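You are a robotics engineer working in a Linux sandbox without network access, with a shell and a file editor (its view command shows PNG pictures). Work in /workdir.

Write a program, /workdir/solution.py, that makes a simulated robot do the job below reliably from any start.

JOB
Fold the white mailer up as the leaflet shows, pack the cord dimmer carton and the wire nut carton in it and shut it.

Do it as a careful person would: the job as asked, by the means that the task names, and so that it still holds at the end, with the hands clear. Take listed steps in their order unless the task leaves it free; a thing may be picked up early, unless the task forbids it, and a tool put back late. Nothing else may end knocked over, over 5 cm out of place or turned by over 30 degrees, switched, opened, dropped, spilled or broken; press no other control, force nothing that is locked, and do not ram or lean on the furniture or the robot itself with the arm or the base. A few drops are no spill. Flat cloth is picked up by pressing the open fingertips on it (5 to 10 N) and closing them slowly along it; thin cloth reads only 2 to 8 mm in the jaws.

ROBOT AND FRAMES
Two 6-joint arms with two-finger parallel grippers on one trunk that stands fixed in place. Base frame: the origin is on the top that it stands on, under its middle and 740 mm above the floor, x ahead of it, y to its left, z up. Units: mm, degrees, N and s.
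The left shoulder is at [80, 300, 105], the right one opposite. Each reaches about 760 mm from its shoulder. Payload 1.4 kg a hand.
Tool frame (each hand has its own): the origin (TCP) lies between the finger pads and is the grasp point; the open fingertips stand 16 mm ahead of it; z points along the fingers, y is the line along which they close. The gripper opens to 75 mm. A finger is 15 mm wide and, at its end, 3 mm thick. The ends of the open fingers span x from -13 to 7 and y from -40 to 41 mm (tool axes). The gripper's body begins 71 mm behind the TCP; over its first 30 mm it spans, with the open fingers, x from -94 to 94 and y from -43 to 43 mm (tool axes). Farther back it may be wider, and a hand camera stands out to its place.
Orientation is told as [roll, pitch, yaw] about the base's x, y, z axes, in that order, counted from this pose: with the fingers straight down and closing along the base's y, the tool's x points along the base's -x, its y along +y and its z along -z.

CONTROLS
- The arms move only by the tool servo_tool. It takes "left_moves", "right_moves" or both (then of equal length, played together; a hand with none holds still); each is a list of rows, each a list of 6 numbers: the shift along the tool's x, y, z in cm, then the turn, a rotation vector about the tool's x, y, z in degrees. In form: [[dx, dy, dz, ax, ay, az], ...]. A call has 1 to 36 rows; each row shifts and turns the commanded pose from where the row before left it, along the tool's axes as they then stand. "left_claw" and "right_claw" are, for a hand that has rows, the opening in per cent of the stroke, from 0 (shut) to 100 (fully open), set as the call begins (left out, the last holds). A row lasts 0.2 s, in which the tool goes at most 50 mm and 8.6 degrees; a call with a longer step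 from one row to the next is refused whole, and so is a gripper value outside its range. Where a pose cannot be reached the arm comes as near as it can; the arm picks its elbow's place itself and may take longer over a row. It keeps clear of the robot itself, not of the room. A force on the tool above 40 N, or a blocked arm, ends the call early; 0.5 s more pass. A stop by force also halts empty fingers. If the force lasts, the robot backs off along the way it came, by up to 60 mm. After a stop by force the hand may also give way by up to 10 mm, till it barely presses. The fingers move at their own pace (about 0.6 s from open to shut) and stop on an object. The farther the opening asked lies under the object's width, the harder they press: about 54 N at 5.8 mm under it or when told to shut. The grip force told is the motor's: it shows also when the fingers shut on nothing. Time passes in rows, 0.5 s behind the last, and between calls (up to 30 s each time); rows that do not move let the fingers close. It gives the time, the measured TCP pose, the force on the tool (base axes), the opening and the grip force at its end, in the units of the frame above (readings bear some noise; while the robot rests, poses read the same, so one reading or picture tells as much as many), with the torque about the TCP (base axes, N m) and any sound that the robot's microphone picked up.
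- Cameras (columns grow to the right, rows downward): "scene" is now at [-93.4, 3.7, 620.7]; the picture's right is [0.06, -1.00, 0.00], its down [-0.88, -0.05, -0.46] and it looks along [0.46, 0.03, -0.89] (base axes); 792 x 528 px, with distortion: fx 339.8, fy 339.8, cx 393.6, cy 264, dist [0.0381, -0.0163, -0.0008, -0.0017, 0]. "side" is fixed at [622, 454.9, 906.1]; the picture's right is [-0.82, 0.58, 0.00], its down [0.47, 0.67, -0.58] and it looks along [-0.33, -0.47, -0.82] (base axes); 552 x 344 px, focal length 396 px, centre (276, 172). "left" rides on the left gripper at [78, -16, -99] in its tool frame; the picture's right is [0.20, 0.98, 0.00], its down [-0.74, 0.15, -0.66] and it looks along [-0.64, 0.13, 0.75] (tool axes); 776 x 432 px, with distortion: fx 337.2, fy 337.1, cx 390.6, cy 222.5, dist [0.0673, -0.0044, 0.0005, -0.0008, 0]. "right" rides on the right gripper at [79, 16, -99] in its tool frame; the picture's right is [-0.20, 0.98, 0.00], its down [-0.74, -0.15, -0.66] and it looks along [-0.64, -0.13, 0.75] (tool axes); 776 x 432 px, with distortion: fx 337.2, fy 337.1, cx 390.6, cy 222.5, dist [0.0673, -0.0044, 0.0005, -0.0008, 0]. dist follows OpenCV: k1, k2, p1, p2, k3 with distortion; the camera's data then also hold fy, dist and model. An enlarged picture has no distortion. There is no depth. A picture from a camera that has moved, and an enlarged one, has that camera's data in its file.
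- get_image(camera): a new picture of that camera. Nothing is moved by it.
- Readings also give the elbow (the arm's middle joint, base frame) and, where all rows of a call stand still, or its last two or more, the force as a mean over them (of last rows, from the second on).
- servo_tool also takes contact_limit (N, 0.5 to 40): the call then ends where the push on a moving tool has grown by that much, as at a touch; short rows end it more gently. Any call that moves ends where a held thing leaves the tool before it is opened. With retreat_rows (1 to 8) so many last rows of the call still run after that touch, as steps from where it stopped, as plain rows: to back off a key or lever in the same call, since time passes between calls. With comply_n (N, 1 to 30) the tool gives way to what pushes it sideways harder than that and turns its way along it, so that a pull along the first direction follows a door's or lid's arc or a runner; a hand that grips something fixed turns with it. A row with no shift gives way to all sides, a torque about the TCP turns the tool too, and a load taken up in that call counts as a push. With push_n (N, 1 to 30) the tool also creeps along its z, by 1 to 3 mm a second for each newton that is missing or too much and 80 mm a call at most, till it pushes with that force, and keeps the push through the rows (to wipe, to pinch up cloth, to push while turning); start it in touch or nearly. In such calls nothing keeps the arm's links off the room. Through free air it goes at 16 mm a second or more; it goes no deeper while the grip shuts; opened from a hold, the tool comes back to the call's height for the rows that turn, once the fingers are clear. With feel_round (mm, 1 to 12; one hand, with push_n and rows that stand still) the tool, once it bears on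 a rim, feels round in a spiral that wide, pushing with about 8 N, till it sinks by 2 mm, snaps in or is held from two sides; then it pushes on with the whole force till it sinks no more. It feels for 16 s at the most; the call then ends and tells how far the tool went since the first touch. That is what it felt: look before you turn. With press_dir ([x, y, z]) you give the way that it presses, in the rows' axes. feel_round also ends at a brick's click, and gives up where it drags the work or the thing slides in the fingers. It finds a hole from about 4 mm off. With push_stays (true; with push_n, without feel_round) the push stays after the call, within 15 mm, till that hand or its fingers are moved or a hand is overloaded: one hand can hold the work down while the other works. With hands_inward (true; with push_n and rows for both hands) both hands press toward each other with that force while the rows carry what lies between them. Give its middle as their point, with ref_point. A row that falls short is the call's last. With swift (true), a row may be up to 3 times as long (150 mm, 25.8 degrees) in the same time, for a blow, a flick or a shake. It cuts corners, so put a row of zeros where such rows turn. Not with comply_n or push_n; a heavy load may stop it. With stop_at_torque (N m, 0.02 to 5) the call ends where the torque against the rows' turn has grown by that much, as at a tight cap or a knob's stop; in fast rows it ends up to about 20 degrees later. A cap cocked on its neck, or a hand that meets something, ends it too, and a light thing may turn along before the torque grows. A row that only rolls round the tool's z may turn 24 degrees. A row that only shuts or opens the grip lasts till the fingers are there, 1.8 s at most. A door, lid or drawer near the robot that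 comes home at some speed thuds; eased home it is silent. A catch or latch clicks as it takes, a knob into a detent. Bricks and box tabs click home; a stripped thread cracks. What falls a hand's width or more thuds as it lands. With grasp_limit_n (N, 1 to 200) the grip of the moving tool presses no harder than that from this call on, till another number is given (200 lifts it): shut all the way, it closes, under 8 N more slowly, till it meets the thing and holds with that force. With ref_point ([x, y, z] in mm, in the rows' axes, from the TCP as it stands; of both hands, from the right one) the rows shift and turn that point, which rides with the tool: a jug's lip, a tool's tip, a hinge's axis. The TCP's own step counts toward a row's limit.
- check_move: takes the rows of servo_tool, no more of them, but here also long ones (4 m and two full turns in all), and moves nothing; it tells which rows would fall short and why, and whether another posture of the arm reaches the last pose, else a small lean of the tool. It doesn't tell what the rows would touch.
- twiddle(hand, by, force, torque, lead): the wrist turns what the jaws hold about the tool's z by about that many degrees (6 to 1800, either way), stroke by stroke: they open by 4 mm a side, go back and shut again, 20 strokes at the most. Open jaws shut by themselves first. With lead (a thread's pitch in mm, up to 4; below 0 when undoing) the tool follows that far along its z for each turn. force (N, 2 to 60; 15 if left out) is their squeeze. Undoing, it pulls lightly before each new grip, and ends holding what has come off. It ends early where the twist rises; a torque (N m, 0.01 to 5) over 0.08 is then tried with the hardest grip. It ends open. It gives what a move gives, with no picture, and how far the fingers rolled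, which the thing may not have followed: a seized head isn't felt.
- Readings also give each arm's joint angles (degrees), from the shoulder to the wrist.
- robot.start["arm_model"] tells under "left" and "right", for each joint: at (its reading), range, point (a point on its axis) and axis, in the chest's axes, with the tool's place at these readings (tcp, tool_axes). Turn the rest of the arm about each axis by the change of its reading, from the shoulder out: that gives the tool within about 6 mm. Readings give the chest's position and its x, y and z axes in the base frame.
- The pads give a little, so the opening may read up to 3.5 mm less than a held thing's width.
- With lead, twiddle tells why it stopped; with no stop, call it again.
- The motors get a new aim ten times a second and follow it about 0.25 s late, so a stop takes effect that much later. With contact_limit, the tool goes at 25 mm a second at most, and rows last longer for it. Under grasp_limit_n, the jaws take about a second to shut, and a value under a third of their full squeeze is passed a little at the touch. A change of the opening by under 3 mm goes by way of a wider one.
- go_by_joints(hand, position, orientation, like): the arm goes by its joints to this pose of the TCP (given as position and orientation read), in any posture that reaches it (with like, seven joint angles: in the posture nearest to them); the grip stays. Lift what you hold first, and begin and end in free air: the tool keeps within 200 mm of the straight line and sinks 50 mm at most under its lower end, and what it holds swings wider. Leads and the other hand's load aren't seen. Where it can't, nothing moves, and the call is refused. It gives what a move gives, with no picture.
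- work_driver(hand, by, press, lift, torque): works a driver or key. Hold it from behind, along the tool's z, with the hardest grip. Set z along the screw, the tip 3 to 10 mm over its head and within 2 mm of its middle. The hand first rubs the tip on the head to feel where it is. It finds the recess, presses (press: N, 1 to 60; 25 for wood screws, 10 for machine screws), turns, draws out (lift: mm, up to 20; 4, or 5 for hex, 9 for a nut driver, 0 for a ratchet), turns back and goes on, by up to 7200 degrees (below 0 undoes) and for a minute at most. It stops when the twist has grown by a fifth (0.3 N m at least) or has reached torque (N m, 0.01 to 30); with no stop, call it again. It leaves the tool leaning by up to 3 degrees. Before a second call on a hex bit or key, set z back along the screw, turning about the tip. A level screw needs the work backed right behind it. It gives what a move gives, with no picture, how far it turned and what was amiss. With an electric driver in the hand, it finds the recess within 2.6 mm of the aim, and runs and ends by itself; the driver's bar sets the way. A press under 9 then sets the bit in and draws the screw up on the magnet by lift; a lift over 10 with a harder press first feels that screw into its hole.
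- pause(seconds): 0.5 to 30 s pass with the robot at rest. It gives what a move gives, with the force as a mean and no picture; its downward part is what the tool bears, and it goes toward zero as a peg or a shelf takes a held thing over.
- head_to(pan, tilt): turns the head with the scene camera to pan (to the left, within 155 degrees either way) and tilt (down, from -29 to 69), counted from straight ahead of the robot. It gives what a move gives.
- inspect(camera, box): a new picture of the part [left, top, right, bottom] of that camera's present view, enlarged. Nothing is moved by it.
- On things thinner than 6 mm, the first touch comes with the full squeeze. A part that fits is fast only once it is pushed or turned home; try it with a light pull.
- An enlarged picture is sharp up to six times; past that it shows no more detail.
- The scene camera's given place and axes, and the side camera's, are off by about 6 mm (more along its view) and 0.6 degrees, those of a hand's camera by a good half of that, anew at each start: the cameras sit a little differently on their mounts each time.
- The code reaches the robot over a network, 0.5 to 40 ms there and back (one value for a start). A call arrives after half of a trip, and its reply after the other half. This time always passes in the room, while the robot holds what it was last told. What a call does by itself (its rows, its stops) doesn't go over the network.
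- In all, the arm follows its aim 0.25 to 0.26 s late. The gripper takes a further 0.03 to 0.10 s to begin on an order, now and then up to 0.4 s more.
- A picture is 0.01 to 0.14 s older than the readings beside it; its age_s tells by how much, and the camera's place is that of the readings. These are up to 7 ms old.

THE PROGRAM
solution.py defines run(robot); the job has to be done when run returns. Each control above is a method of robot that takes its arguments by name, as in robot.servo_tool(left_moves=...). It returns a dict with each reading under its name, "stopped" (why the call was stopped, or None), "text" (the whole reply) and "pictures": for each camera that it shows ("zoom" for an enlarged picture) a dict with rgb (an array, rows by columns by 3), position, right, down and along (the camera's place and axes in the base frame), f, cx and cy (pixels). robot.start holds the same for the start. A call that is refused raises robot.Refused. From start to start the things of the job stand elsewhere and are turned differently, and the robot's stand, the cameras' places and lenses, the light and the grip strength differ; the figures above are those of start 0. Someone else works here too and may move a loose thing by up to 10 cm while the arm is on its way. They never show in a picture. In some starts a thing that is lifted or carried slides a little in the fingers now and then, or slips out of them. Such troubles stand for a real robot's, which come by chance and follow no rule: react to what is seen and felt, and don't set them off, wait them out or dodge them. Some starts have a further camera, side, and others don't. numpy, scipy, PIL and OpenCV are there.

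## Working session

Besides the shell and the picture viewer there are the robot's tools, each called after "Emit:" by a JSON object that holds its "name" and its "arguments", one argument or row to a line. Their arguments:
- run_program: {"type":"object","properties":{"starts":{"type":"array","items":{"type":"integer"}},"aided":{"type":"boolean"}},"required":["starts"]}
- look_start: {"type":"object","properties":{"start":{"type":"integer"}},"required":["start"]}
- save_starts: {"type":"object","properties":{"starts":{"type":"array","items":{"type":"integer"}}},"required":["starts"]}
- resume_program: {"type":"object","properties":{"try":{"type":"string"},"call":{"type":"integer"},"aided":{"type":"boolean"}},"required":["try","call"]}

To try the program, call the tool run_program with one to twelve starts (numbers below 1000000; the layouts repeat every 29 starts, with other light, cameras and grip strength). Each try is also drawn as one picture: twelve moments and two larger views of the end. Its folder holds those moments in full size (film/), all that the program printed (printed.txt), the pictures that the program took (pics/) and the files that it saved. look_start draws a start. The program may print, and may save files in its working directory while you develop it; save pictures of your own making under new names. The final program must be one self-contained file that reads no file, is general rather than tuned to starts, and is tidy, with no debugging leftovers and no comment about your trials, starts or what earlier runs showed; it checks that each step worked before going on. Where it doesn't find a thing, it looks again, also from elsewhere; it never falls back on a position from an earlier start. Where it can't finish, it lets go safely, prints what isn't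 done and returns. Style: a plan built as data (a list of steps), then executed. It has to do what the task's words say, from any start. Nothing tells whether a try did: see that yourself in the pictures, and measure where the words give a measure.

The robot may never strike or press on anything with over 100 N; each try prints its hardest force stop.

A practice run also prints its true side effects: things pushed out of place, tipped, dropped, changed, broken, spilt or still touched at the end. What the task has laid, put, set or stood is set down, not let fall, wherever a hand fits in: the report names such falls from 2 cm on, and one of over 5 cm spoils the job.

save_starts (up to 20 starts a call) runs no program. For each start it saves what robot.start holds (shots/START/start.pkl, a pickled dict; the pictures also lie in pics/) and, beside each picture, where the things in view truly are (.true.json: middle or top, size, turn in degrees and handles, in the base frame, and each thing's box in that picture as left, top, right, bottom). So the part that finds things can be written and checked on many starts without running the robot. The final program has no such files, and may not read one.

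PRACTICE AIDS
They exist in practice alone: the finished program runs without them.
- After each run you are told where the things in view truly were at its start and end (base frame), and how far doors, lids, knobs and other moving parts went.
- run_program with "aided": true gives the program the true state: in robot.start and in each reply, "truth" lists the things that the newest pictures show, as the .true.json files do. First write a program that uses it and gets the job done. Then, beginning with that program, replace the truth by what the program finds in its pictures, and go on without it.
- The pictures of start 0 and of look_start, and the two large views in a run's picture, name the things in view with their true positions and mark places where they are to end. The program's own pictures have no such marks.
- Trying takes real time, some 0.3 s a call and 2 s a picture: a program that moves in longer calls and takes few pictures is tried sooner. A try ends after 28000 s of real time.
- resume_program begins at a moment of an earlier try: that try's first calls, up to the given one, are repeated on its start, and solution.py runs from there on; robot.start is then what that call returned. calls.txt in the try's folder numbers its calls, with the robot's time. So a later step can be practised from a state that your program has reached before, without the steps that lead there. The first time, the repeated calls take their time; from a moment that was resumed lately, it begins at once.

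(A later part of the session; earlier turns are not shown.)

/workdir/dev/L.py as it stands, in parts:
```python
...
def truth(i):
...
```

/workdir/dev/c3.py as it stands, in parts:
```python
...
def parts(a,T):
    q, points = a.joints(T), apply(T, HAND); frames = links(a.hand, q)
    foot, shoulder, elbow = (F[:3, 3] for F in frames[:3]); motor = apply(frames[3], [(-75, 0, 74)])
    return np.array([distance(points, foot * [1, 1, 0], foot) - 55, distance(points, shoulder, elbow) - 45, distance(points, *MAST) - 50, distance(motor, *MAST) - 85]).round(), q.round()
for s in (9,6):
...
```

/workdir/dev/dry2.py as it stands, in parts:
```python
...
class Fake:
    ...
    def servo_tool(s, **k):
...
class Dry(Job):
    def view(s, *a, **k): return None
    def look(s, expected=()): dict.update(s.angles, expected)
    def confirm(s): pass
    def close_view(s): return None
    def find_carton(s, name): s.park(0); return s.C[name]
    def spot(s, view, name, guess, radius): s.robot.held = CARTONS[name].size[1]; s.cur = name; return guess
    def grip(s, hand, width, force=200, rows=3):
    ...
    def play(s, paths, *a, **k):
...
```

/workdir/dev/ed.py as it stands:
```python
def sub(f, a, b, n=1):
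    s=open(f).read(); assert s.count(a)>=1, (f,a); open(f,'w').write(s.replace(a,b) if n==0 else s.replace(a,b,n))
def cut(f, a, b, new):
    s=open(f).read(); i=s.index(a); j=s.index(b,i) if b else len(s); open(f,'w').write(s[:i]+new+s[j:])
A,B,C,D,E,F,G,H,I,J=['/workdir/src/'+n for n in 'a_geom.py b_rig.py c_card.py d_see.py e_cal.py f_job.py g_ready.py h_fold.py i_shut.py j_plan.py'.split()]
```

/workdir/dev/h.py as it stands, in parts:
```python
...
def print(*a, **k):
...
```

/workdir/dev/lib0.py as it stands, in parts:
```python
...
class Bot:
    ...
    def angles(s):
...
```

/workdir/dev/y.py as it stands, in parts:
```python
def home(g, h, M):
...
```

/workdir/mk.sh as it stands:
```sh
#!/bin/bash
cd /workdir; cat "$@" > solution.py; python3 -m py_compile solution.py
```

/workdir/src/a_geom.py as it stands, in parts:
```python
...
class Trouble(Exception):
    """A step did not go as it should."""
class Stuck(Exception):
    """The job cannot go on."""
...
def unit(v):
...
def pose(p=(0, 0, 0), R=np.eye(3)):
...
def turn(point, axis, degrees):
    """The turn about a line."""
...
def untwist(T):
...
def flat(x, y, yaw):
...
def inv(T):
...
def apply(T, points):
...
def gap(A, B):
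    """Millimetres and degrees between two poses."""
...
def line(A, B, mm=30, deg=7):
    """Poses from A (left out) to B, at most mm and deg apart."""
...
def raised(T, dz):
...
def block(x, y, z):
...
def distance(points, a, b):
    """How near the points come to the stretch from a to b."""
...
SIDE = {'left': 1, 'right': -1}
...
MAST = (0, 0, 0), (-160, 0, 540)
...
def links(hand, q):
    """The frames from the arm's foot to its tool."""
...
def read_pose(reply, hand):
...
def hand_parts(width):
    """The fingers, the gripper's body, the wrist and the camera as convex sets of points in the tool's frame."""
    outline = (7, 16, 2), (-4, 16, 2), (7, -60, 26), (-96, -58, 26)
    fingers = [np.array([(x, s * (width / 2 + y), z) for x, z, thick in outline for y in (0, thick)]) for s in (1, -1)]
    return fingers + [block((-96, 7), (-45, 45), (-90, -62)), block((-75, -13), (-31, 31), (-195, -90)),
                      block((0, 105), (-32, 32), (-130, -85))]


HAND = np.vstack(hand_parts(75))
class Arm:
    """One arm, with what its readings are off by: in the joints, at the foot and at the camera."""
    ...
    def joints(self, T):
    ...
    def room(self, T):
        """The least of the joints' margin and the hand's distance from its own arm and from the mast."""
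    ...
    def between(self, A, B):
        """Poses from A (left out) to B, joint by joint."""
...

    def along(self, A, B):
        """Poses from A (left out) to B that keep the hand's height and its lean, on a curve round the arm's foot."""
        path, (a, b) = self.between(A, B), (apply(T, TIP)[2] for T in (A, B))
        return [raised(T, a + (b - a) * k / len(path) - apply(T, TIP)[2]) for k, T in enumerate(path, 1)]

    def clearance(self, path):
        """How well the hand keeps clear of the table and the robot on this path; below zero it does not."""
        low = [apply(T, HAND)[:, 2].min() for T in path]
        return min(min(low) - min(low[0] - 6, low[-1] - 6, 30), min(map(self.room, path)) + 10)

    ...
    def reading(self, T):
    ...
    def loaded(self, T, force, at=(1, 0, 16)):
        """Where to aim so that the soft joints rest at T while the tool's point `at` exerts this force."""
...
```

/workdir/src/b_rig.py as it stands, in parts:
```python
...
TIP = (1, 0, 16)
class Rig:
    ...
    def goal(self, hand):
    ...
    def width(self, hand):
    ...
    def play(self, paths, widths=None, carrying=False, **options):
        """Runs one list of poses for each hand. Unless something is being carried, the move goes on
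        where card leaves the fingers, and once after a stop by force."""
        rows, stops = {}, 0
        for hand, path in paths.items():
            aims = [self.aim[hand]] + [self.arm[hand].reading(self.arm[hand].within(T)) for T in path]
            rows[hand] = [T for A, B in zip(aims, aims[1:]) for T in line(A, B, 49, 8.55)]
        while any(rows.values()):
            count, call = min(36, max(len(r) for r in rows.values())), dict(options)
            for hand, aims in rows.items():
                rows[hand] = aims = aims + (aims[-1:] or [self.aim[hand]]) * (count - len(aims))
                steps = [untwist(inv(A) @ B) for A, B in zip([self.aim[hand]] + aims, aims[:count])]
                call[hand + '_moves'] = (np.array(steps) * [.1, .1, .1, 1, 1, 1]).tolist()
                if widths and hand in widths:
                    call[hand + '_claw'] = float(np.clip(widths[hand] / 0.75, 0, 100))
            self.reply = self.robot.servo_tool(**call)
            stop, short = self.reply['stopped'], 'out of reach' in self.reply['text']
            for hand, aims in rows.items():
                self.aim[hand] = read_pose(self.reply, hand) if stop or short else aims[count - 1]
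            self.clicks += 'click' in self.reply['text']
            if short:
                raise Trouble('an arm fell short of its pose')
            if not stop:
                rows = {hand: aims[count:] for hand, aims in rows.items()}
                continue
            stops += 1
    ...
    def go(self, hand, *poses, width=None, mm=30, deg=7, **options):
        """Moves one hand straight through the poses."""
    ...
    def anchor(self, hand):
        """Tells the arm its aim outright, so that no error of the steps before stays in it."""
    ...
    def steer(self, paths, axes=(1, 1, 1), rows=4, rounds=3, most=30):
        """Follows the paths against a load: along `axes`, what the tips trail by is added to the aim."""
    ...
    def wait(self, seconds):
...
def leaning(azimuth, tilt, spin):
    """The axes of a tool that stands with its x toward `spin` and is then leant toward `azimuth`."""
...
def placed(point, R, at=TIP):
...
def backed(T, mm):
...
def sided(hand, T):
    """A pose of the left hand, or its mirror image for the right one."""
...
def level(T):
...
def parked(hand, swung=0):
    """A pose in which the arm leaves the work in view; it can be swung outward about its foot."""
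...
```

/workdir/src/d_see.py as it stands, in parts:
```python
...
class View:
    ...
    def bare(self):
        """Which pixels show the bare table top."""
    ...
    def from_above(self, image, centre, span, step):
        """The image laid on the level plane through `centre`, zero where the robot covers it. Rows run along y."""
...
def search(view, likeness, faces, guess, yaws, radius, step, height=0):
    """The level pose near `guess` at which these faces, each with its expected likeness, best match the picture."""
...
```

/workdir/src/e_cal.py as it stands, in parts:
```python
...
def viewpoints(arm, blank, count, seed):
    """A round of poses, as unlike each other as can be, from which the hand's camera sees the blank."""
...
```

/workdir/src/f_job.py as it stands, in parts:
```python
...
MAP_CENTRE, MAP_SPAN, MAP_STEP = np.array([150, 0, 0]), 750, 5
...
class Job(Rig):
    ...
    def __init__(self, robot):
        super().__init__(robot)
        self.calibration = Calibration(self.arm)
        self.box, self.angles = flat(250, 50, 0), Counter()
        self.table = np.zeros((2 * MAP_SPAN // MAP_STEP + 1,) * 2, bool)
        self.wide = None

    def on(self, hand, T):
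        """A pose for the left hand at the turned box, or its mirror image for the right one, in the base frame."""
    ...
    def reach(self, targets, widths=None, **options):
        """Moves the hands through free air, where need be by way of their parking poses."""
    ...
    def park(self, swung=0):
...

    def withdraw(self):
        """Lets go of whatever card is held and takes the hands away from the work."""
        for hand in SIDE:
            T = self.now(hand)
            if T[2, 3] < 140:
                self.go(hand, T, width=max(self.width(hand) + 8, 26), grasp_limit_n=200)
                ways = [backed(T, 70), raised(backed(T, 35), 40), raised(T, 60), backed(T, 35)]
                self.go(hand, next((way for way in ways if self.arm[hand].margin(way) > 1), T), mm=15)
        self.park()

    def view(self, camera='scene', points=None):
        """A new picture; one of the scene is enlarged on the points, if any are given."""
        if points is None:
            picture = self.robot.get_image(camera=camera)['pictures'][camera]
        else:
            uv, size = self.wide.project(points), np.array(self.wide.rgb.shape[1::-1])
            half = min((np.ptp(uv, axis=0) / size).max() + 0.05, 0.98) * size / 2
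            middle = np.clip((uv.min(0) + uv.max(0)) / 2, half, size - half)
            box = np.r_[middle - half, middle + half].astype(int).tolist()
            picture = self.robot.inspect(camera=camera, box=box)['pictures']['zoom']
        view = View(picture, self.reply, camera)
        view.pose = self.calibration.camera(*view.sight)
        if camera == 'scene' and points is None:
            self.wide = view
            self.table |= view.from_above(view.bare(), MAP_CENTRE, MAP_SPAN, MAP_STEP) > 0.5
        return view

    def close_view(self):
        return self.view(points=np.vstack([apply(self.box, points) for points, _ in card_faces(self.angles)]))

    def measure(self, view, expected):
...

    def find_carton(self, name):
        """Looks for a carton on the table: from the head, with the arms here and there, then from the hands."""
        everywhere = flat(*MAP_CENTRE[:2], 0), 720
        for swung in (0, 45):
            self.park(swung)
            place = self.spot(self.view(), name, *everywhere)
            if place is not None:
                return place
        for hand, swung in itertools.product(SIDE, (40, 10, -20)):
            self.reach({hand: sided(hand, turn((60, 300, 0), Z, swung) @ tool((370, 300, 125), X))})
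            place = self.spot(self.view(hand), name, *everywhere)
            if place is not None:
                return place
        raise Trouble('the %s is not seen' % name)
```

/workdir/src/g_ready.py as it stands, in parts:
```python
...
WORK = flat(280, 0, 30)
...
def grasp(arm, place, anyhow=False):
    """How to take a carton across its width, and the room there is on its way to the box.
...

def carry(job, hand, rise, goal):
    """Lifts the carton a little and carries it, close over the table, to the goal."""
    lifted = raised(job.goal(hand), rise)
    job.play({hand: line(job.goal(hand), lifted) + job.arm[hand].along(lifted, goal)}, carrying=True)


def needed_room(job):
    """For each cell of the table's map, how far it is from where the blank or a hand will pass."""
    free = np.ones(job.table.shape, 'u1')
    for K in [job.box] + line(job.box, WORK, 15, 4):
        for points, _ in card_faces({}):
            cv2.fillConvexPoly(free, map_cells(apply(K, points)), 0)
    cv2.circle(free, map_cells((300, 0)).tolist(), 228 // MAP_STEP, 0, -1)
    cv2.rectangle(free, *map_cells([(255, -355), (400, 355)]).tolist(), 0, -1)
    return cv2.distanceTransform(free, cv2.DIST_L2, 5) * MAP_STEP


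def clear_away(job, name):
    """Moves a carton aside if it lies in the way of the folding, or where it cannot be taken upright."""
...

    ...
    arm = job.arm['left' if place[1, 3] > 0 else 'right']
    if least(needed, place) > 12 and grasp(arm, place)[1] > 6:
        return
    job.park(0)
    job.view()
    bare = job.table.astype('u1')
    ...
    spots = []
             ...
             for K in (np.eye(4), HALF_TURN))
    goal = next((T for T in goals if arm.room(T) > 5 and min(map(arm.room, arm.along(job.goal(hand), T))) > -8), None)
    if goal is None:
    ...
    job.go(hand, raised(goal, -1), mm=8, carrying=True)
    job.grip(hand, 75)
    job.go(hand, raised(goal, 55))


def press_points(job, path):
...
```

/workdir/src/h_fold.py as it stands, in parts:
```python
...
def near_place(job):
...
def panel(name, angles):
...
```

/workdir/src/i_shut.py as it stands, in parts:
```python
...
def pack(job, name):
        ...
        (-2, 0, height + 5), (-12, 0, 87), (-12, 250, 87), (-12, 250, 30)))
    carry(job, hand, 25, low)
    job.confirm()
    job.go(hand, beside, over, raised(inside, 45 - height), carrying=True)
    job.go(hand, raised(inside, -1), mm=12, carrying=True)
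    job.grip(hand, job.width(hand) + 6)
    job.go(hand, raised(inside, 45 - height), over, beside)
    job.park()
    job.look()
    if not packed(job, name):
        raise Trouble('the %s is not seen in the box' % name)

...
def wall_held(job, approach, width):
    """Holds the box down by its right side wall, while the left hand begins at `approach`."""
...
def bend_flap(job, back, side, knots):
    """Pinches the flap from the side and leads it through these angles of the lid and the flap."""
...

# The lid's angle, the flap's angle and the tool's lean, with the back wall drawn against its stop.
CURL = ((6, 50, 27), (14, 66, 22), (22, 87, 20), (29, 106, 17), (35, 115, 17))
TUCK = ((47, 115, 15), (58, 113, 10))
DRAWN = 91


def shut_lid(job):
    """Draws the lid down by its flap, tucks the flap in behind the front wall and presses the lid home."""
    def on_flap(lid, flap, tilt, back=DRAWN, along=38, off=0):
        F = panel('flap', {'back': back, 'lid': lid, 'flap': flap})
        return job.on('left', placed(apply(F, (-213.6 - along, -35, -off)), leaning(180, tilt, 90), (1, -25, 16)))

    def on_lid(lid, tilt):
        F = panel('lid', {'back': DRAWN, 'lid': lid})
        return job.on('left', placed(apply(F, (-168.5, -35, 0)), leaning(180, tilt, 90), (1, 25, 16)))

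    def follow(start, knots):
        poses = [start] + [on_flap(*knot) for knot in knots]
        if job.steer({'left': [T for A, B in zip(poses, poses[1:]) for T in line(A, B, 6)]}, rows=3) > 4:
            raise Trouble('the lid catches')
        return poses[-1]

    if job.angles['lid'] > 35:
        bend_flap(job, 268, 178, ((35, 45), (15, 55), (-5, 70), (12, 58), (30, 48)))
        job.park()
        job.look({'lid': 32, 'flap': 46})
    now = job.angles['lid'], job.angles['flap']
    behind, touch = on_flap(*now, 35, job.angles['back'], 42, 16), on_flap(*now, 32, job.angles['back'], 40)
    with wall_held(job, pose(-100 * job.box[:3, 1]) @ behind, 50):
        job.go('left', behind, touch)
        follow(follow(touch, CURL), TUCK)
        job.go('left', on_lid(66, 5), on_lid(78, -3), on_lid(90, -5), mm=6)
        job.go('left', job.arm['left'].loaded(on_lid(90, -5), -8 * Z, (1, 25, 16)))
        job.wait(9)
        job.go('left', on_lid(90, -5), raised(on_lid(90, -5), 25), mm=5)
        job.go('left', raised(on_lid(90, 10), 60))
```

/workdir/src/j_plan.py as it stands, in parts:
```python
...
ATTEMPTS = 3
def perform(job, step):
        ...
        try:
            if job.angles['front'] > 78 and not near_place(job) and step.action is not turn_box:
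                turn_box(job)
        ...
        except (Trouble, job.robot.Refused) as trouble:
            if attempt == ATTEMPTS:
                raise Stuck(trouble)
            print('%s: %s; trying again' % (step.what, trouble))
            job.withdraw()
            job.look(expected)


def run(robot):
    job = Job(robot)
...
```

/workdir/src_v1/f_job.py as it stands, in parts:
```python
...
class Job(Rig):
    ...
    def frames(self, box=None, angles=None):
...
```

View /workdir/pics/t.png

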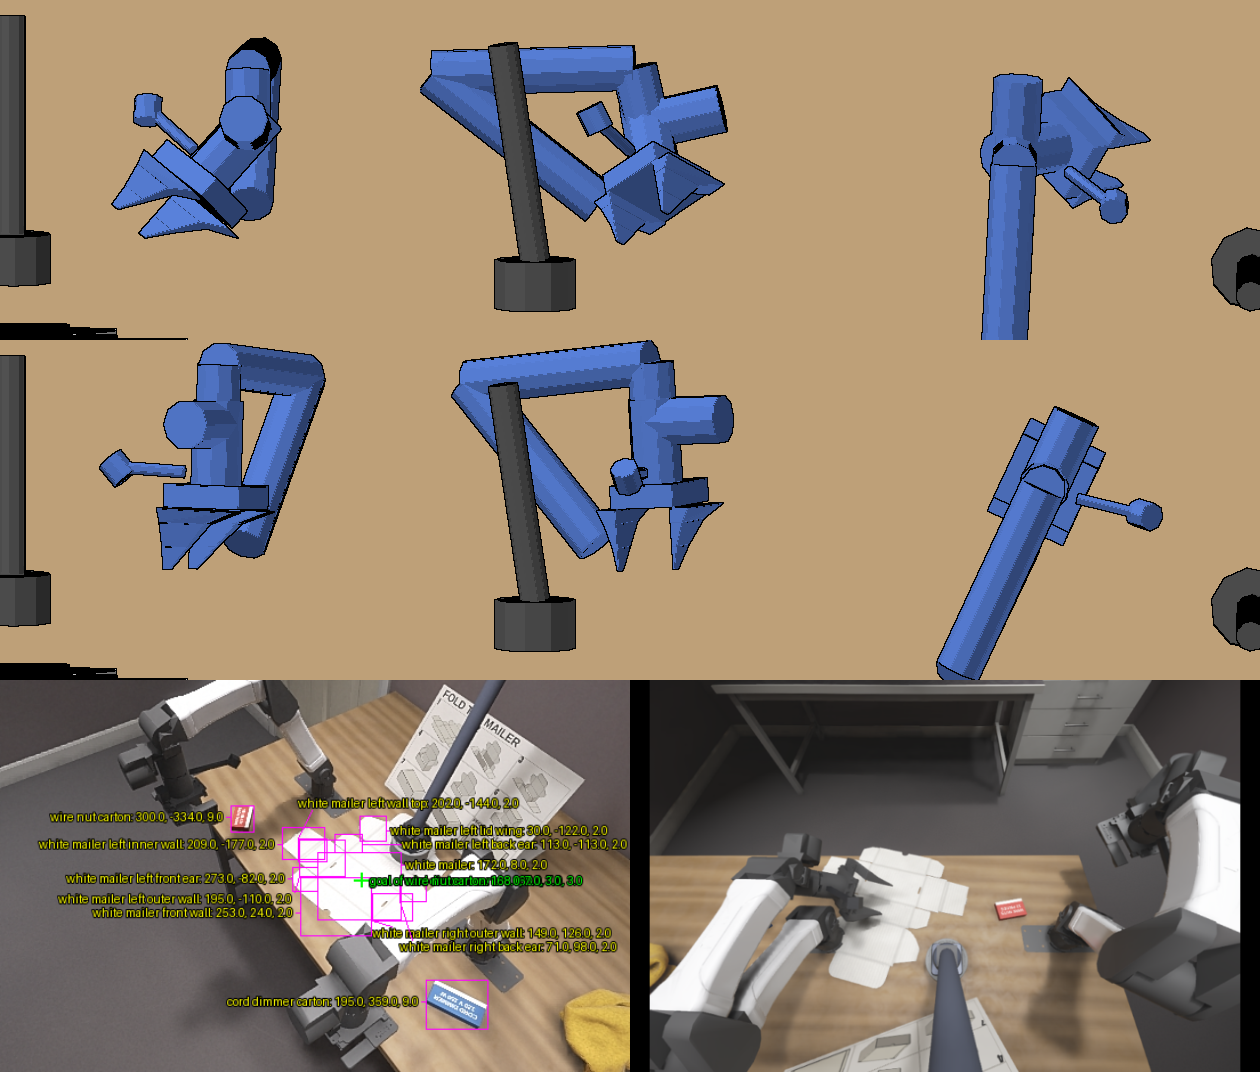

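```bash
cd /workdir && cat > /tmp/e.py <<'EOF'
exec(open('/workdir/dev/ed.py').read())
sub(A,"outline = (7, 16, 2), (-4, 16, 2), (7, -60, 26), (-96, -58, 26)","outline = (7, 16, 2), (-4, 16, 2), (7, -60, 26), (-44, -59, 26), (-96, -58, 26)")
sub(A,"block((-96, 7), (-45, 45), (-90, -62))","block((-96, -44, 7), (-45, 45), (-90, -62))")
sub(A,"distance(points, foot * [1, 1, 0], foot) - 55,","distance(points, foot * [1, 1, 0], foot + 20 * Z) - 66,")
sub(B,"""            for hand, aims in rows.items():
                self.aim[hand] = read_pose(self.reply, hand) if stop or short else aims[count - 1]
""","""            if stop:
                rows = {hand: rows.get(hand, [self.aim[hand]] * count) for hand in SIDE}
            for hand, aims in rows.items():
                self.aim[hand] = read_pose(self.reply, hand) if stop or short else aims[count - 1]
""")
sub(F,"        self.wide = None\n","        self.wide, self.cartons = None, {}\n")
cut(F,"    def withdraw(self):","    def view(",'''    def withdraw(self):
        """Lets go of whatever card is held and takes the hands away from the work."""
        for hand, arm in self.arm.items():
            T = self.now(hand)
            try:
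                if T[2, 3] < 140:
                    self.go(hand, T, width=max(self.width(hand) + 8, 26), grasp_limit_n=200)
                    ways = [backed(T, 70), raised(backed(T, 35), 40), raised(T, 60), backed(T, 35)]
                    self.go(hand, next((way for way in ways if arm.room(way) > 1), T), mm=15)
            except Trouble:
                self.aim[hand] = arm.reading(parked(hand))
                self.anchor(hand)
        self.park()

''')
sub(F,"""            self.wide = view
            self.table |= view.from_above(view.bare(), MAP_CENTRE, MAP_SPAN, MAP_STEP) > 0.5
        return view
""","""            self.wide = view
            self.map_table(view)
        return view

    def map_table(self, view):
        self.table |= view.from_above(view.bare(), MAP_CENTRE, MAP_SPAN, MAP_STEP) > 0.5
""")
cut(F,"    def find_carton(",None,'''    def find_carton(self, name):
        """Where a carton was left; else looks for it from the head, with the arms here and there, then from the hands."""
        if name in self.cartons:
            return self.cartons.pop(name)
        for swung in (0, 45):
            self.park(swung)
            place = self.spot(self.view(), name, flat(*MAP_CENTRE[:2], 0), 720)
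            if place is not None:
                return place
        for hand, swung in itertools.product(SIDE, (25, 50, 0, 75)):
            T = sided(hand, turn((60, 300, 0), Z, swung) @ placed((280, 300, 150), leaning(180, 15, 240)))
            self.reach({hand: T}, {hand: 75})
            view = self.view(hand)
            self.map_table(view)
            place = self.spot(view, name, level(T), 300)
            if place is not None:
                return place
        raise Trouble('the %s is not seen' % name)
''')
sub(G,"""grasp(arm, place)[1] > 6:
        return
""","""grasp(arm, place)[1] > 6:
        job.cartons[name] = place
        return
""")
sub(G,"""    job.go(hand, raised(goal, 55))
""","""    job.go(hand, raised(goal, 55))
    job.cartons[name] = level(goal @ inv(grip))
""")
cut(I,"# The lid's angle, the flap's",None,'''# The lid's angle, the flap's angle and the tool's lean, with the back wall drawn against its stop.
CURL = ((6, 50, 27), (14, 66, 22), (23, 86, 20), (32, 101, 17))
TUCK = ((40, 110, 17), (47, 113, 17), (54, 111, 17), (62, 103, 17))
DRAWN = 91


def shut_lid(job):
    """Draws the lid down by its flap, tucks the flap in behind the front wall and presses the lid home."""
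    def on_flap(lid, flap, tilt, back=DRAWN, along=38, off=0):
        F = panel('flap', {'back': back, 'lid': lid, 'flap': flap})
        return job.on('left', placed(apply(F, (-213.6 - along, -35, -off)), leaning(180, tilt, 90), (1, -25, 16)))

    def on_lid(lid, tilt):
        F = panel('lid', {'back': DRAWN, 'lid': lid})
        return job.on('left', placed(apply(F, (-168.5, -35, 0)), leaning(180, tilt, 90), (1, 37.5, 16)))

    if job.angles['lid'] > 35:
        bend_flap(job, 268, 178, ((35, 45), (15, 55), (-5, 70), (12, 58), (30, 48)))
        job.park()
        job.look({'lid': 32, 'flap': 46})
    now = job.angles['lid'], job.angles['flap']
    behind, touch = on_flap(*now, 35, job.angles['back'], 42, 16), on_flap(*now, 32, job.angles['back'], 40)
    curl = [touch] + [on_flap(*knot) for knot in CURL]
    with wall_held(job, pose(-100 * job.box[:3, 1]) @ behind, 50):
        job.go('left', behind, touch)
        if job.steer({'left': [T for A, B in zip(curl, curl[1:]) for T in line(A, B, 6)]}, rows=3) > 4:
            raise Trouble('the lid catches')
        lead = pose(1.25 * (job.goal('left') - curl[-1])[:3, 3])
        job.go('left', *[lead @ on_flap(lid, flap + job.angles['front'] - 86, tilt) for lid, flap, tilt in TUCK], mm=8)
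        job.go('left', on_lid(71, 12), on_lid(80, 3), on_lid(90, -5), width=75, mm=6)
        job.go('left', job.arm['left'].loaded(on_lid(90, -5), -8 * Z, (1, 37.5, 16)))
        job.wait(10)
        job.go('left', on_lid(90, -5), raised(on_lid(90, -5), 25), mm=5)
        job.go('left', raised(on_lid(90, 10), 60))
''')
sub(J,"if job.angles['front'] > 78 and not near_place(job)","if job.angles['front'] > 78 and job.angles['lid'] < 20 and not near_place(job)")
sub(J,"""            if attempt == ATTEMPTS:
                raise Stuck(trouble)
            print('%s: %s; trying again' % (step.what, trouble))
            job.withdraw()
""","""            job.withdraw()
            if attempt == ATTEMPTS:
                raise Stuck(trouble)
            print('%s: %s; trying again' % (step.what, trouble))
""")
EOF
python /tmp/e.py; cat dev/dry2.py
```

```text
# kinematic dry run of the whole plan on layouts: python3 dev/dry2.py [upto] layouts...
import sys, traceback
exec(open('/workdir/dev/L.py').read())
class Fake:
    class Refused(Exception): pass
    def __init__(s, start):
        s.T = {h: read_pose(start, h) for h in SIDE}; s.w = {h: 75 for h in SIDE}; s.t = 0; s.n = 0; s.start = s.rep(); s.held = 2.2; s.track = []
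    def rep(s):
        r = dict(t=s.t, stopped=None, text='click')
        for h, T in s.T.items():
            r[h + '_position'] = T[:3, 3]; r[h + '_orientation'] = Rotation.from_matrix(T[:3, :3] @ np.diag([-1., 1, -1])).as_euler('xyz', degrees=True)
            r[h + '_width'] = s.w[h]; r[h + '_joint angles'] = [0] * 7; r[h + '_ft_force'] = np.zeros(3); r[h + '_grasp_force'] = 57
        return r
    def servo_tool(s, **k):
        for h in s.T:
            if h + '_claw' in k: s.w[h] = max(s.held, k[h + '_claw'] * .75)
            for row in k.get(h + '_moves', []):
                assert np.linalg.norm(row[:3]) <= 5.001 and np.linalg.norm(row[3:]) <= 8.601, ('row too long', row)
                s.T[h] = s.T[h] @ twist(np.array(row) * [10, 10, 10, 1, 1, 1]); s.track.append((h, s.T[h], s.w[h], s.step))
        s.t += .5 + .2 * max(len(k.get(h + '_moves', [])) for h in s.T); s.n += 1
        return s.rep()
    def pause(s, seconds): s.t += seconds; return s.rep()
    def go_by_joints(s, **k): return s.rep()
    def head_to(s, **k): return s.rep()
_pk = Counter()
def packed(job, name): _pk[name] += 1; job.robot.held = 2.2; return _pk[name] % 2 == 0
class Dry(Job):
    def view(s, *a, **k): return None
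    def look(s, expected=()): dict.update(s.angles, expected)
    def confirm(s): pass
    def close_view(s): return None
    def find_carton(s, name): s.park(0); return s.C[name]
    def spot(s, view, name, guess, radius): s.robot.held = CARTONS[name].size[1]; s.cur = name; return guess
    def grip(s, hand, width, force=200, rows=3):
        if force == 13: s.robot.held = 68
        super().grip(hand, width, force, rows)
        if width > 50 and getattr(s, 'cur', None):
            s.C[s.cur] = level(s.goal(hand) @ pose((0,0,16))); print('   put', s.cur[:4], s.C[s.cur][:2, 3].round(), round(yaw_of(s.C[s.cur]))); s.cur = None
        if force != 22: s.robot.held = 2.2
    def play(s, paths, *a, **k):
        for h, p in paths.items():
            m = [min(s.arm[h].margin(T), s.arm[h].room(T) + 8) for T in p]; i = int(np.argmin(m))
            if m[i] < 2.5:
                fr = [f for f in traceback.extract_stack() if f.name not in ('go', 'travel', 'go_both', 'grip', 'play', 'reach', 'steer')][-1]
                print('   margin %.1f room %.0f' % (s.arm[h].margin(p[i]), s.arm[h].room(p[i])), h, i, len(p), s.arm[h].joints(p[i]).round(), fr.name, fr.lineno)
        return super().play(paths, *a, **k)
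def dry(i, steps, verbose=False):
    start = pickle.load(open('/workdir/shots/%d/start.pkl' % i, 'rb')); T = truth(i); f = Fake(start); job = Dry(f)
    t = T['white mailer']; job.box = flat(*t['centre'][:2], t['yaw'] - 90)
    job.C = {n: flat(*T[n]['centre'][:2], T[n]['yaw']) for n in CARTONS}
    yy, xx = np.mgrid[:301, :301] * 5. - 750; xx += 150
    job.table = (xx < 360) & (xx > -100) & (yy > min(-345, job.C['wire nut carton'][1, 3] - 120)) & (np.hypot(xx, yy) > 70) & (np.hypot(xx - 60, abs(yy) - 300) > 70) & (np.hypot(xx - 30, yy - 640) > 130)
    print('layout', i, job.box[:2, 3], round(yaw_of(job.box)), [C[:2, 3] for C in job.C.values()])
    for step in steps:
        if step.action in (calibrate, find_blank): continue
        f.step = step.what; t0, c0 = f.t, time.time()
        try: perform(job, step)
        except Exception as e:
            print('   FAILED', step.what, repr(e))
            if not isinstance(e, (Stuck, Trouble)): traceback.print_exc()
            break
        if verbose or time.time() - c0 > 8: print('  %-45s %4.0f s  (cpu %.1f)' % (step.what, f.t - t0, time.time() - c0))
    return f
if __name__ == '__main__':
    if sys.argv[1] == 'all':
        f = dry(int(sys.argv[2]), PLAN + [Step('x', lambda j: j.look({'lid': 54, 'flap': 40, 'back': 91})), PLAN[-1]], True); print(f.t, f.n); pickle.dump(f.track, open('/tmp/track.pkl', 'wb'))
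    else:
        for i in sys.argv[1:]: dry(int(i), PLAN[:5] + ([Step('x', lambda j: setattr(j, 'box', TURNED))] + [s for s in PLAN if s.action is pack]))
```

```bash
cd /workdir && cat > /tmp/e.py <<'EOF'
exec(open('/workdir/dev/ed.py').read())
sub(B,"""            self.reply = self.robot.servo_tool(**call)
""","""            self.reply = self.robot.servo_tool(**call)
            options.pop('grasp_limit_n', None)
""")
sub(I,"""    job.confirm()
    job.go(hand, beside, over, raised(inside, 45 - height), carrying=True)
    job.go(hand, raised(inside, -1), mm=12, carrying=True)
""","""    try:
        job.confirm()
        job.go(hand, beside, over, raised(inside, 45 - height), carrying=True)
        job.go(hand, raised(inside, -1), mm=12, carrying=True)
    except Trouble:
        if job.width(hand) > 30:
            job.go(hand, *([over, beside] if gap(job.now(hand), low)[0] > 80 else []), low, raised(low, -26))
        raise
""")
sub('/workdir/dev/dry2.py',"    def find_carton(s, name): s.park(0); return s.C[name]","    def find_carton(s, name): s.park(0); return s.C[name]\n    def map_table(s, v): pass")
EOF
python /tmp/e.py; (python dev/dry2.py all 0 > /tmp/d1.txt 2>&1; python dev/dry2.py 0 1 2 4 5 6 7 8 9 10 11 12 >> /tmp/d1.txt 2>&1) & python dev/dry2.py 13 14 15 16 17 18 19 20 21 22 23 24 25 26 27 28 > /tmp/d2.txt 2>&1; wait; cat /tmp/d1.txt /tmp/d2.txt | cut -c1-130
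```

```text
layout 0 [172.   8.] 11 [array([195., 359.]), array([ 300., -334.])]
  make room by the cord dimmer carton              2 s  (cpu 0.2)
   put wire [ 181. -374.] -150
  make room by the wire nut carton                 8 s  (cpu 1.7)
  draw the blank between the hands                13 s  (cpu 0.8)
  break the crease of the front wall              18 s  (cpu 0.2)
   margin 26.8 room -12 right 8 11 [ 26. -22. 131.  61.  86.  14.] take_front_wall 57
   margin 1.4 room 1 left 7 19 [ 29.  28.  71.  87.  55. -59.] raise_walls 92
  raise the front wall and the back wall          58 s  (cpu 0.5)
   margin 1.9 room 2 left 8 9 [ 23.  40.  62.  86.  53. -64.] slide_box 110
  turn the box round                              24 s  (cpu 0.4)
  stand the front wall upright                    25 s  (cpu 0.3)
  fold the left back ear in                       27 s  (cpu 0.3)
  fold the left front ear in                      27 s  (cpu 0.3)
  fold the right back ear in                      27 s  (cpu 0.3)
  fold the right front ear in                     28 s  (cpu 0.3)
  roll the left side wall in                      38 s  (cpu 0.5)
  roll the right side wall in                     38 s  (cpu 0.5)
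   put cord [283.  -1.] 90
  pack the cord dimmer carton                     16 s  (cpu 0.3)
   put wire [283.   1.] -90
  pack the wire nut carton                        16 s  (cpu 0.2)
  fold the wings of the lid                       41 s  (cpu 0.5)
  fold the flap                                   18 s  (cpu 0.4)
  shut the lid                                    36 s  (cpu 0.3)
  x                                                0 s  (cpu 0.0)
   margin -4.0 room -4 left 22 23 [  5.  10. 170. -92.   7.  86.] wall_held 76
   margin -1.3 room -1 left 1 2 [ 19.  11. 167. -89.  21.  85.] bend_flap 92
   margin 0.5 room 1 left 0 3 [ 19.  10. 167. -87.  21.  85.] pinch 16
  shut the lid                                    57 s  (cpu 1.0)
517.3000000000005 249
layout 0 [172.   8.] 11 [array([195., 359.]), array([ 300., -334.])]
   put wire [ 181. -374.] -150
   put cord [283.  -1.] 90
   put wire [283.   1.] -90
layout 1 [296.   7.] 5 [array([250., 429.]), array([ 250., -322.])]
   put wire [ 179. -376.] 60
   put cord [283.  -1.] 90
   put wire [283.   1.] -90
layout 2 [205. 102.] 30 [array([257., 592.]), array([ 238., -100.])]
   put wire [ 210. -284.] -90
   put cord [283.  -1.] 90
   put wire [283.   1.] -90
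layout 4 [190. 166.] 11 [array([276., 486.]), array([ 237., -121.])]
   put wire [ 210. -286.] 90
   put cord [283.  -1.] 90
   put wire [283.   1.] -90
layout 5 [183.  28.] -22 [array([253., 387.]), array([ 284., -208.])]
   put cord [256. 420.] 180
   put wire [ 210. -284.] -90
   put cord [283.  -1.] 90
   put wire [283.   1.] -90
layout 6 [203. 211.] -25 [array([197., 614.]), array([231., -83.])]
   put wire [ 210. -286.] 90
   put cord [283.  -1.] 90
   put wire [283.   1.] -90
layout 7 [182.  76.] 20 [array([128., 428.]), array([ 297., -189.])]
   put wire [ 210. -286.] 90
   put cord [283.  -1.] 90
   put wire [283.   1.] -90
layout 8 [220. 127.] 28 [array([178., 535.]), array([ 188., -189.])]
   put wire [ 210. -284.] -90
   put cord [283.  -1.] 90
   put wire [283.   1.] -90
layout 9 [219. 157.] -14 [array([123., 517.]), array([ 137., -177.])]
   put wire [ 210. -284.] -90
   put cord [283.  -1.] 90
   put wire [283.   1.] -90
layout 10 [248. 226.] 17 [array([ 95., 529.]), array([146., -73.])]
   put wire [ 210. -286.] 90
   put cord [283.  -1.] 90
   put wire [283.   1.] -90
layout 11 [235. 112.] 16 [array([197., 456.]), array([ 151., -174.])]
   put wire [ 210. -304.] 90
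   put cord [283.  -1.] 90
   put wire [283.   1.] -90
layout 12 [211. 200.] -20 [array([249., 598.]), array([  15., -128.])]
make room by the wire nut carton: there is no free place for the wire nut carton; trying again
make room by the wire nut carton: there is no free place for the wire nut carton; trying again
   FAILED make room by the wire nut carton Stuck(Trouble('there is no free place for the wire nut carton'))
layout 13 [189.  37.] 7 [array([259., 339.]), array([ 172., -449.])]
   put cord [256. 420.] 180
   put cord [283.  -1.] 90
   put wire [283.   1.] -90
layout 14 [244. 172.] 16 [array([138., 615.]), array([  94., -107.])]
   put wire [ 210. -286.] 90
   put cord [283.  -1.] 90
   put wire [283.   1.] -90
layout 15 [185. 115.] 7 [array([249., 452.]), array([ 162., -177.])]
   put wire [ 210. -284.] -90
   put cord [283.  -1.] 90
   put wire [283.   1.] -90
layout 16 [266. 175.] 15 [array([130., 449.]), array([ 192., -209.])]
   put cord [134. 450.] 0
   margin 23.3 room -22 left 13 32 [-59. -32. 131.  65.  89.  15.] park 44
   put wire [ 210. -284.] -90
   put cord [283.  -1.] 90
   put wire [283.   1.] -90
layout 17 [250.  75.] -20 [array([162., 519.]), array([  70., -132.])]
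   put wire [ 210. -284.] -90
   put cord [283.  -1.] 90
   put wire [283.   1.] -90
layout 18 [217. 197.] 13 [array([206., 557.]), array([ 123., -123.])]
   put wire [ 210. -284.] -90
   put cord [283.  -1.] 90
   put wire [283.   1.] -90
layout 19 [148.  27.] 18 [array([155., 464.]), array([ 250., -235.])]
   put wire [ 210. -286.] 90
   put cord [283.  -1.] 90
   put wire [283.   1.] -90
layout 20 [236. 218.] 27 [array([ 53., 573.]), array([241., -60.])]
   put wire [ 210. -284.] -90
   put cord [283.  -1.] 90
   put wire [283.   1.] -90
layout 21 [253. 135.] -30 [array([122., 525.]), array([ 161., -159.])]
   put wire [ 210. -284.] -90
   put cord [283.  -1.] 90
   put wire [283.   1.] -90
layout 22 [200. -68.] 21 [array([230., 364.]), array([ 180., -417.])]
   put cord [211. 405.] -150
   put wire [ 181. -420.] -180
   put cord [283.  -1.] 90
   put wire [283.   1.] -90
layout 23 [194.  94.] 35 [array([275., 500.]), array([ 189., -220.])]
   put wire [ 210. -284.] -90
   margin 23.7 room -15 left 8 14 [ 15. -26. 130.  64.  93.  12.] draw_blank 166
   put cord [283.  -1.] 90
   put wire [283.   1.] -90
layout 24 [316.  48.] -23 [array([223., 492.]), array([ 204., -222.])]
   put wire [ 210. -284.] -90
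   put cord [283.  -1.] 90
   put wire [283.   1.] -90
layout 25 [176. 101.] -22 [array([262., 555.]), array([ 188., -155.])]
   put wire [ 210. -286.] 90
   put cord [283.  -1.] 90
   put wire [283.   1.] -90
layout 26 [217. 127.] 15 [array([159., 532.]), array([ 200., -116.])]
   put wire [ 210. -284.] -90
   put cord [283.  -1.] 90
   put wire [283.   1.] -90
layout 27 [267. 138.] -8 [array([170., 648.]), array([123., -71.])]
   put wire [ 210. -284.] -90
   put cord [283.  -1.] 90
   put wire [283.   1.] -90
layout 28 [248. 207.] -32 [array([266., 563.]), array([136., -90.])]
   put wire [ 210. -286.] 90
   put cord [283.  -1.] 90
   put wire [283.   1.] -90
```

```bash
cd /workdir && cat > /tmp/e.py <<'EOF'
exec(open('/workdir/dev/ed.py').read())
sub(A,"""    return fingers + [block((-96, -44, 7), (-45, 45), (-90, -62)), block((-75, -13), (-31, 31), (-195, -90)),
                      block((0, 105), (-32, 32), (-130, -85))]""","""    camera = np.array([(x, y, z) for x, z in ((0, -105), (62, -106), (86, -84), (107, -108), (81, -130)) for y in (-30, 30)])
    return fingers + [block((-96, -44, 7), (-45, 45), (-90, -62)), block((-75, -13), (-31, 31), (-195, -90)), camera]""")
EOF
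python /tmp/e.py; (python dev/dry2.py all 0 | grep -v "cpu" > /tmp/d1.txt 2>&1; python dev/dry2.py 0 1 2 4 5 6 7 8 9 10 11 12 >> /tmp/d1.txt 2>&1) & python dev/dry2.py 13 14 15 16 17 18 19 20 21 22 23 24 25 26 27 28 > /tmp/d2.txt 2>&1; wait; cat /tmp/d1.txt /tmp/d2.txt | cut -c1-130 | grep -v "put .* \[283\|put wire \[ 210" | grep -B1 -v "^layout"; python - <<'EOF'
exec(open('/workdir/dev/L.py').read())
for i in range(0,29,4):
    t=truth(i).get('white mailer'); b=flat(*t['centre'][:2],t['yaw']-90); c=time.time()
    print(i,[len(viewpoints(Arm(h),b,7,1)) for h in SIDE],round(time.time()-c))
print([len(viewpoints(Arm(h),WORK,9,2)) for h in SIDE])
for h in SIDE:
  for s in (0,25,50,75): print(round(Arm(h).room(sided(h, turn((60, 300, 0), Z, s) @ placed((280, 300, 150), leaning(180, 15, 240))))),end=' ')
EOF
```

```text
layout 0 [172.   8.] 11 [array([195., 359.]), array([ 300., -334.])]
   put wire [ 181. -374.] -150
   margin 21.0 room -9 right 2 8 [ 13. -19. 131.  67.  90. -10.] draw_blank 166
   margin 1.4 room 1 left 7 19 [ 29.  28.  71.  87.  55. -59.] raise_walls 92
   margin 1.9 room 2 left 8 9 [ 23.  40.  62.  86.  53. -64.] slide_box 110
   margin -4.0 room -4 left 22 23 [  5.  10. 170. -92.   7.  86.] wall_held 76
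   margin -1.3 room -1 left 1 2 [ 19.  11. 167. -89.  21.  85.] bend_flap 92
   margin 0.5 room 1 left 0 3 [ 19.  10. 167. -87.  21.  85.] pinch 16
516.5000000000005 249
layout 0 [172.   8.] 11 [array([195., 359.]), array([ 300., -334.])]
   put wire [ 181. -374.] -150
   margin 21.0 room -9 right 2 8 [ 13. -19. 131.  67.  90. -10.] draw_blank 166
layout 1 [296.   7.] 5 [array([250., 429.]), array([ 250., -322.])]
   put wire [ 179. -376.] 60
--
layout 5 [183.  28.] -22 [array([253., 387.]), array([ 284., -208.])]
   put cord [256. 420.] 180
--
layout 12 [211. 200.] -20 [array([249., 598.]), array([  15., -128.])]
make room by the wire nut carton: there is no free place for the wire nut carton; trying again
make room by the wire nut carton: there is no free place for the wire nut carton; trying again
   FAILED make room by the wire nut carton Stuck(Trouble('there is no free place for the wire nut carton'))
layout 13 [189.  37.] 7 [array([259., 339.]), array([ 172., -449.])]
   put cord [256. 420.] 180
--
layout 16 [266. 175.] 15 [array([130., 449.]), array([ 192., -209.])]
   put cord [134. 450.] 0
   margin 23.4 room -7 left 16 31 [-33. -32. 131.  65.  89.  14.] park 44
--
layout 22 [200. -68.] 21 [array([230., 364.]), array([ 180., -417.])]
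   put cord [226. 420.] 180
0 [7, 7] 7
4 [7, 7] 11
8 [7, 7] 8
12 [7, 7] 10
16 [7, 7] 13
20 [7, 7] 12
24 [7, 7] 9
28 [7, 7] 9
[9, 9]
15 15 15 15 15 15 15 15 
```

```bash
cd /workdir && cat > dev/c4.py <<'EOF'
exec(open('/workdir/dev/L.py').read())
def parts(a,T):
    q, points = a.joints(T), apply(T, HAND); frames = links(a.hand, q)
    foot, shoulder, elbow = (F[:3, 3] for F in frames[:3]); motor = apply(frames[3], [(-75, 0, 74)])
    return np.array([distance(points, foot * [1, 1, 0], foot+20*Z) - 66, distance(points, shoulder, elbow) - 45, distance(points, *MAST) - 50, distance(motor, *MAST) - 85]).round(), q.round()
t=truth(12)['wire nut carton']; P=flat(*t['centre'][:2],t['yaw']); a=Arm('right'); print(t)
T,r=grasp(a,P,True); print(r,parts(a,T), untwist(inv(P)@T)); grip=inv(P)@T
for sp in (flat(210,-285,90),flat(210,-285,-90),flat(210,-285,0),flat(210,-285,180)):
    G=sp@grip; print('goal',parts(a,G)); 
    w=a.along(T,G); k=np.argmin([a.room(x) for x in w]); print('   ',k,len(w),parts(a,w[k]))
EOF
python dev/c4.py
```

```text
{'name': 'wire nut carton', 'centre': [15.0, -128.0, 9.0], 'size': [75.0, 48.0, 18.0], 'yaw': 114.0, 'tilt': 0, 'foot_top_z': [0.0, 18.0]}
7.916462638844337 (array([ 8., 15., 19., 44.]), array([ 97., -33., 151.,  46.,  74., -45.])) [-22.39  -2.53  20.21 -41.04 153.16   7.98]
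goal (array([  1.,   5., 268., 388.]), array([  -9.,  -15.,  142.,   68.,   73., -131.]))
    7 8 (array([  1.,   5., 268., 388.]), array([  -9.,  -15.,  142.,   68.,   73., -131.]))
goal (array([ 18.,  26., 153., 293.]), array([ 22., -26., 148.,  55., 112.,  82.]))
    11 26 (array([-61., -31., 111., 153.]), array([ 62., -30., 149.,  51.,  91.,  13.]))
goal (array([-42., -28., 237., 331.]), array([  1., -45., 156.,  49.,  79., -27.]))
    14 15 (array([-42., -28., 237., 331.]), array([  1., -45., 156.,  49.,  79., -27.]))
goal (array([ 25.,  27., 260., 355.]), array([  8.,  -7., 135.,  72.,  98., 160.]))
    9 38 (array([-59., -36.,  53., 109.]), array([ 73., -25., 148.,  51.,  80.,   9.]))
```

```bash
cd /workdir && cat > /tmp/e.py <<'EOF'
exec(open('/workdir/dev/ed.py').read())
cut(A,"    def along(self","    def clearance(",'''    def along(self, A, B, bulge=0):
        """Poses from A (left out) to B that keep the hand's height and its lean, on a curve round the arm's foot."""
        path, (a, b) = self.between(A, B), (apply(T, TIP)[2] for T in (A, B))
        shares, foot = np.linspace(0, 1, len(path) + 1)[1:], (60, 300 * SIDE[self.hand], 0)
        return [pose(unit((T[:3, 3] - foot) * [1, 1, 0]) * bulge * np.sin(np.pi * share))
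                @ raised(T, a + (b - a) * share - apply(T, TIP)[2]) for share, T in zip(shares, path)]

''')
cut(G,"def carry(","def needed_room(","")
cut(G,"    goal = next((T for T in goals","    job.grip(hand, 75)",'''    lifted = raised(job.goal(hand), 16)
    ways = (arm.along(lifted, raised(T, 16), bulge) for T in goals if arm.room(T) > 5 for bulge in (0, 70))
    way = next((way for way in ways if min(map(arm.room, way)) > -5), None)
    if way is None:
        raise Trouble('there is no free place for the %s' % name)
    goal = raised(way[-1], -16)
    job.play({hand: [lifted] + way + line(way[-1], raised(goal, -1), 8)}, carrying=True)
''')
sub(I,"""    carry(job, hand, 25, low)
    try:
""","""    lifted = raised(job.goal(hand), 25)
    job.play({hand: [lifted] + job.arm[hand].along(lifted, low)}, carrying=True)
    try:
""")
EOF
python /tmp/e.py; (python dev/dry2.py 12 0 1 2 7 > /tmp/d1.txt 2>&1) & python dev/dry2.py 14 17 27 16 22 > /tmp/d2.txt 2>&1; wait; cat /tmp/d1.txt /tmp/d2.txt | cut -c1-130 | grep -v "put .* \[283"; ./mk.sh src/*.py dev/h.py; grep -n "659.9\|658.9" runs/066_start0/calls.txt runs/066_start13/calls.txt
```

```text
layout 12 [211. 200.] -20 [array([249., 598.]), array([  15., -128.])]
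make room by the wire nut carton: there is no free place for the wire nut carton; trying again
make room by the wire nut carton: there is no free place for the wire nut carton; trying again
   FAILED make room by the wire nut carton Stuck(Trouble('there is no free place for the wire nut carton'))
layout 0 [172.   8.] 11 [array([195., 359.]), array([ 300., -334.])]
   put wire [ 181. -374.] -150
   margin 21.0 room -9 right 2 8 [ 13. -19. 131.  67.  90. -10.] draw_blank 162
layout 1 [296.   7.] 5 [array([250., 429.]), array([ 250., -322.])]
   put wire [ 181. -374.] -150
layout 2 [205. 102.] 30 [array([257., 592.]), array([ 238., -100.])]
   put wire [ 210. -286.] 90
layout 7 [182.  76.] 20 [array([128., 428.]), array([ 297., -189.])]
   put wire [ 210. -284.] -90
layout 14 [244. 172.] 16 [array([138., 615.]), array([  94., -107.])]
   put wire [ 210. -286.] 90
layout 17 [250.  75.] -20 [array([162., 519.]), array([  70., -132.])]
   put wire [ 210. -286.] 90
layout 27 [267. 138.] -8 [array([170., 648.]), array([123., -71.])]
   put wire [ 210. -286.] 90
layout 16 [266. 175.] 15 [array([130., 449.]), array([ 192., -209.])]
   put cord [134. 450.] 0
   margin 23.4 room -7 left 16 31 [-33. -32. 131.  65.  89.  14.] park 44
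   put wire [ 210. -284.] -90
layout 22 [200. -68.] 21 [array([230., 364.]), array([ 180., -417.])]
   put cord [226. 420.] 180
runs/066_start0/calls.txt:341:341 659.9 s servo_tool
runs/066_start0/calls.txt:342:342 659.9 s inspect
runs/066_start13/calls.txt:348:348 658.9 s servo_tool
runs/066_start13/calls.txt:349:349 658.9 s inspect
```

```bash
cd /workdir && cat >> dev/c4.py <<'EOF'
G=flat(210,-285,-90)@grip
for b in (0,50,70,90):
    w=a.along(raised(T,16),raised(G,16),b); k=np.argmin([a.room(x) for x in w]); print(b,k,len(w),parts(a,w[k]), [round(a.room(x)) for x in w])
EOF
python dev/c4.py | tail -4
```

```text
0 11 26 (array([-61., -39., 114., 158.]), array([ 62., -31., 146.,  55.,  91.,  13.])) [-2, -12, -24, -36, -48, -58, -58, -48, -36, -46, -58, -61, -50, -38, -27, -18, -10, -1, 8, 13, 12, 12, 12, 13, 15, 18]
50 5 26 (array([-27., -23.,  25.,  87.]), array([ 80., -23., 142.,  48.,  83., -15.])) [2, -7, -16, -23, -27, -27, -24, -16, -7, -12, -15, -14, -10, -4, 3, 11, 20, 28, 35, 34, 33, 32, 30, 25, 21, 18]
70 4 26 (array([-16., -13.,  18.,  73.]), array([ 83., -22., 141.,  47.,  81., -20.])) [3, -5, -11, -15, -16, -14, -9, -1, 8, 5, 5, 6, 9, 14, 20, 26, 33, 37, 36, 35, 34, 33, 32, 30, 24, 18]
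90 3 26 (array([-7., -3., 19., 61.]), array([ 86., -22., 141.,  46.,  80., -25.])) [4, -2, -6, -7, -6, -1, 6, 15, 25, 24, 24, 26, 29, 33, 38, 39, 39, 38, 37, 36, 35, 34, 33, 32, 26, 18]
```

```bash
cd /workdir && sed -i 's/for bulge in (0, 70))/for bulge in (0, 55, 105))/' src/g_ready.py && python dev/dry2.py 12 && ./mk.sh src/*.py dev/h.py && python -c "import solution" ; rm -rf log.txt views
```

```text
layout 12 [211. 200.] -20 [array([249., 598.]), array([  15., -128.])]
   put wire [ 210. -268.] 120
   put cord [283.  -1.] 90
   put wire [283.   1.] -90
```

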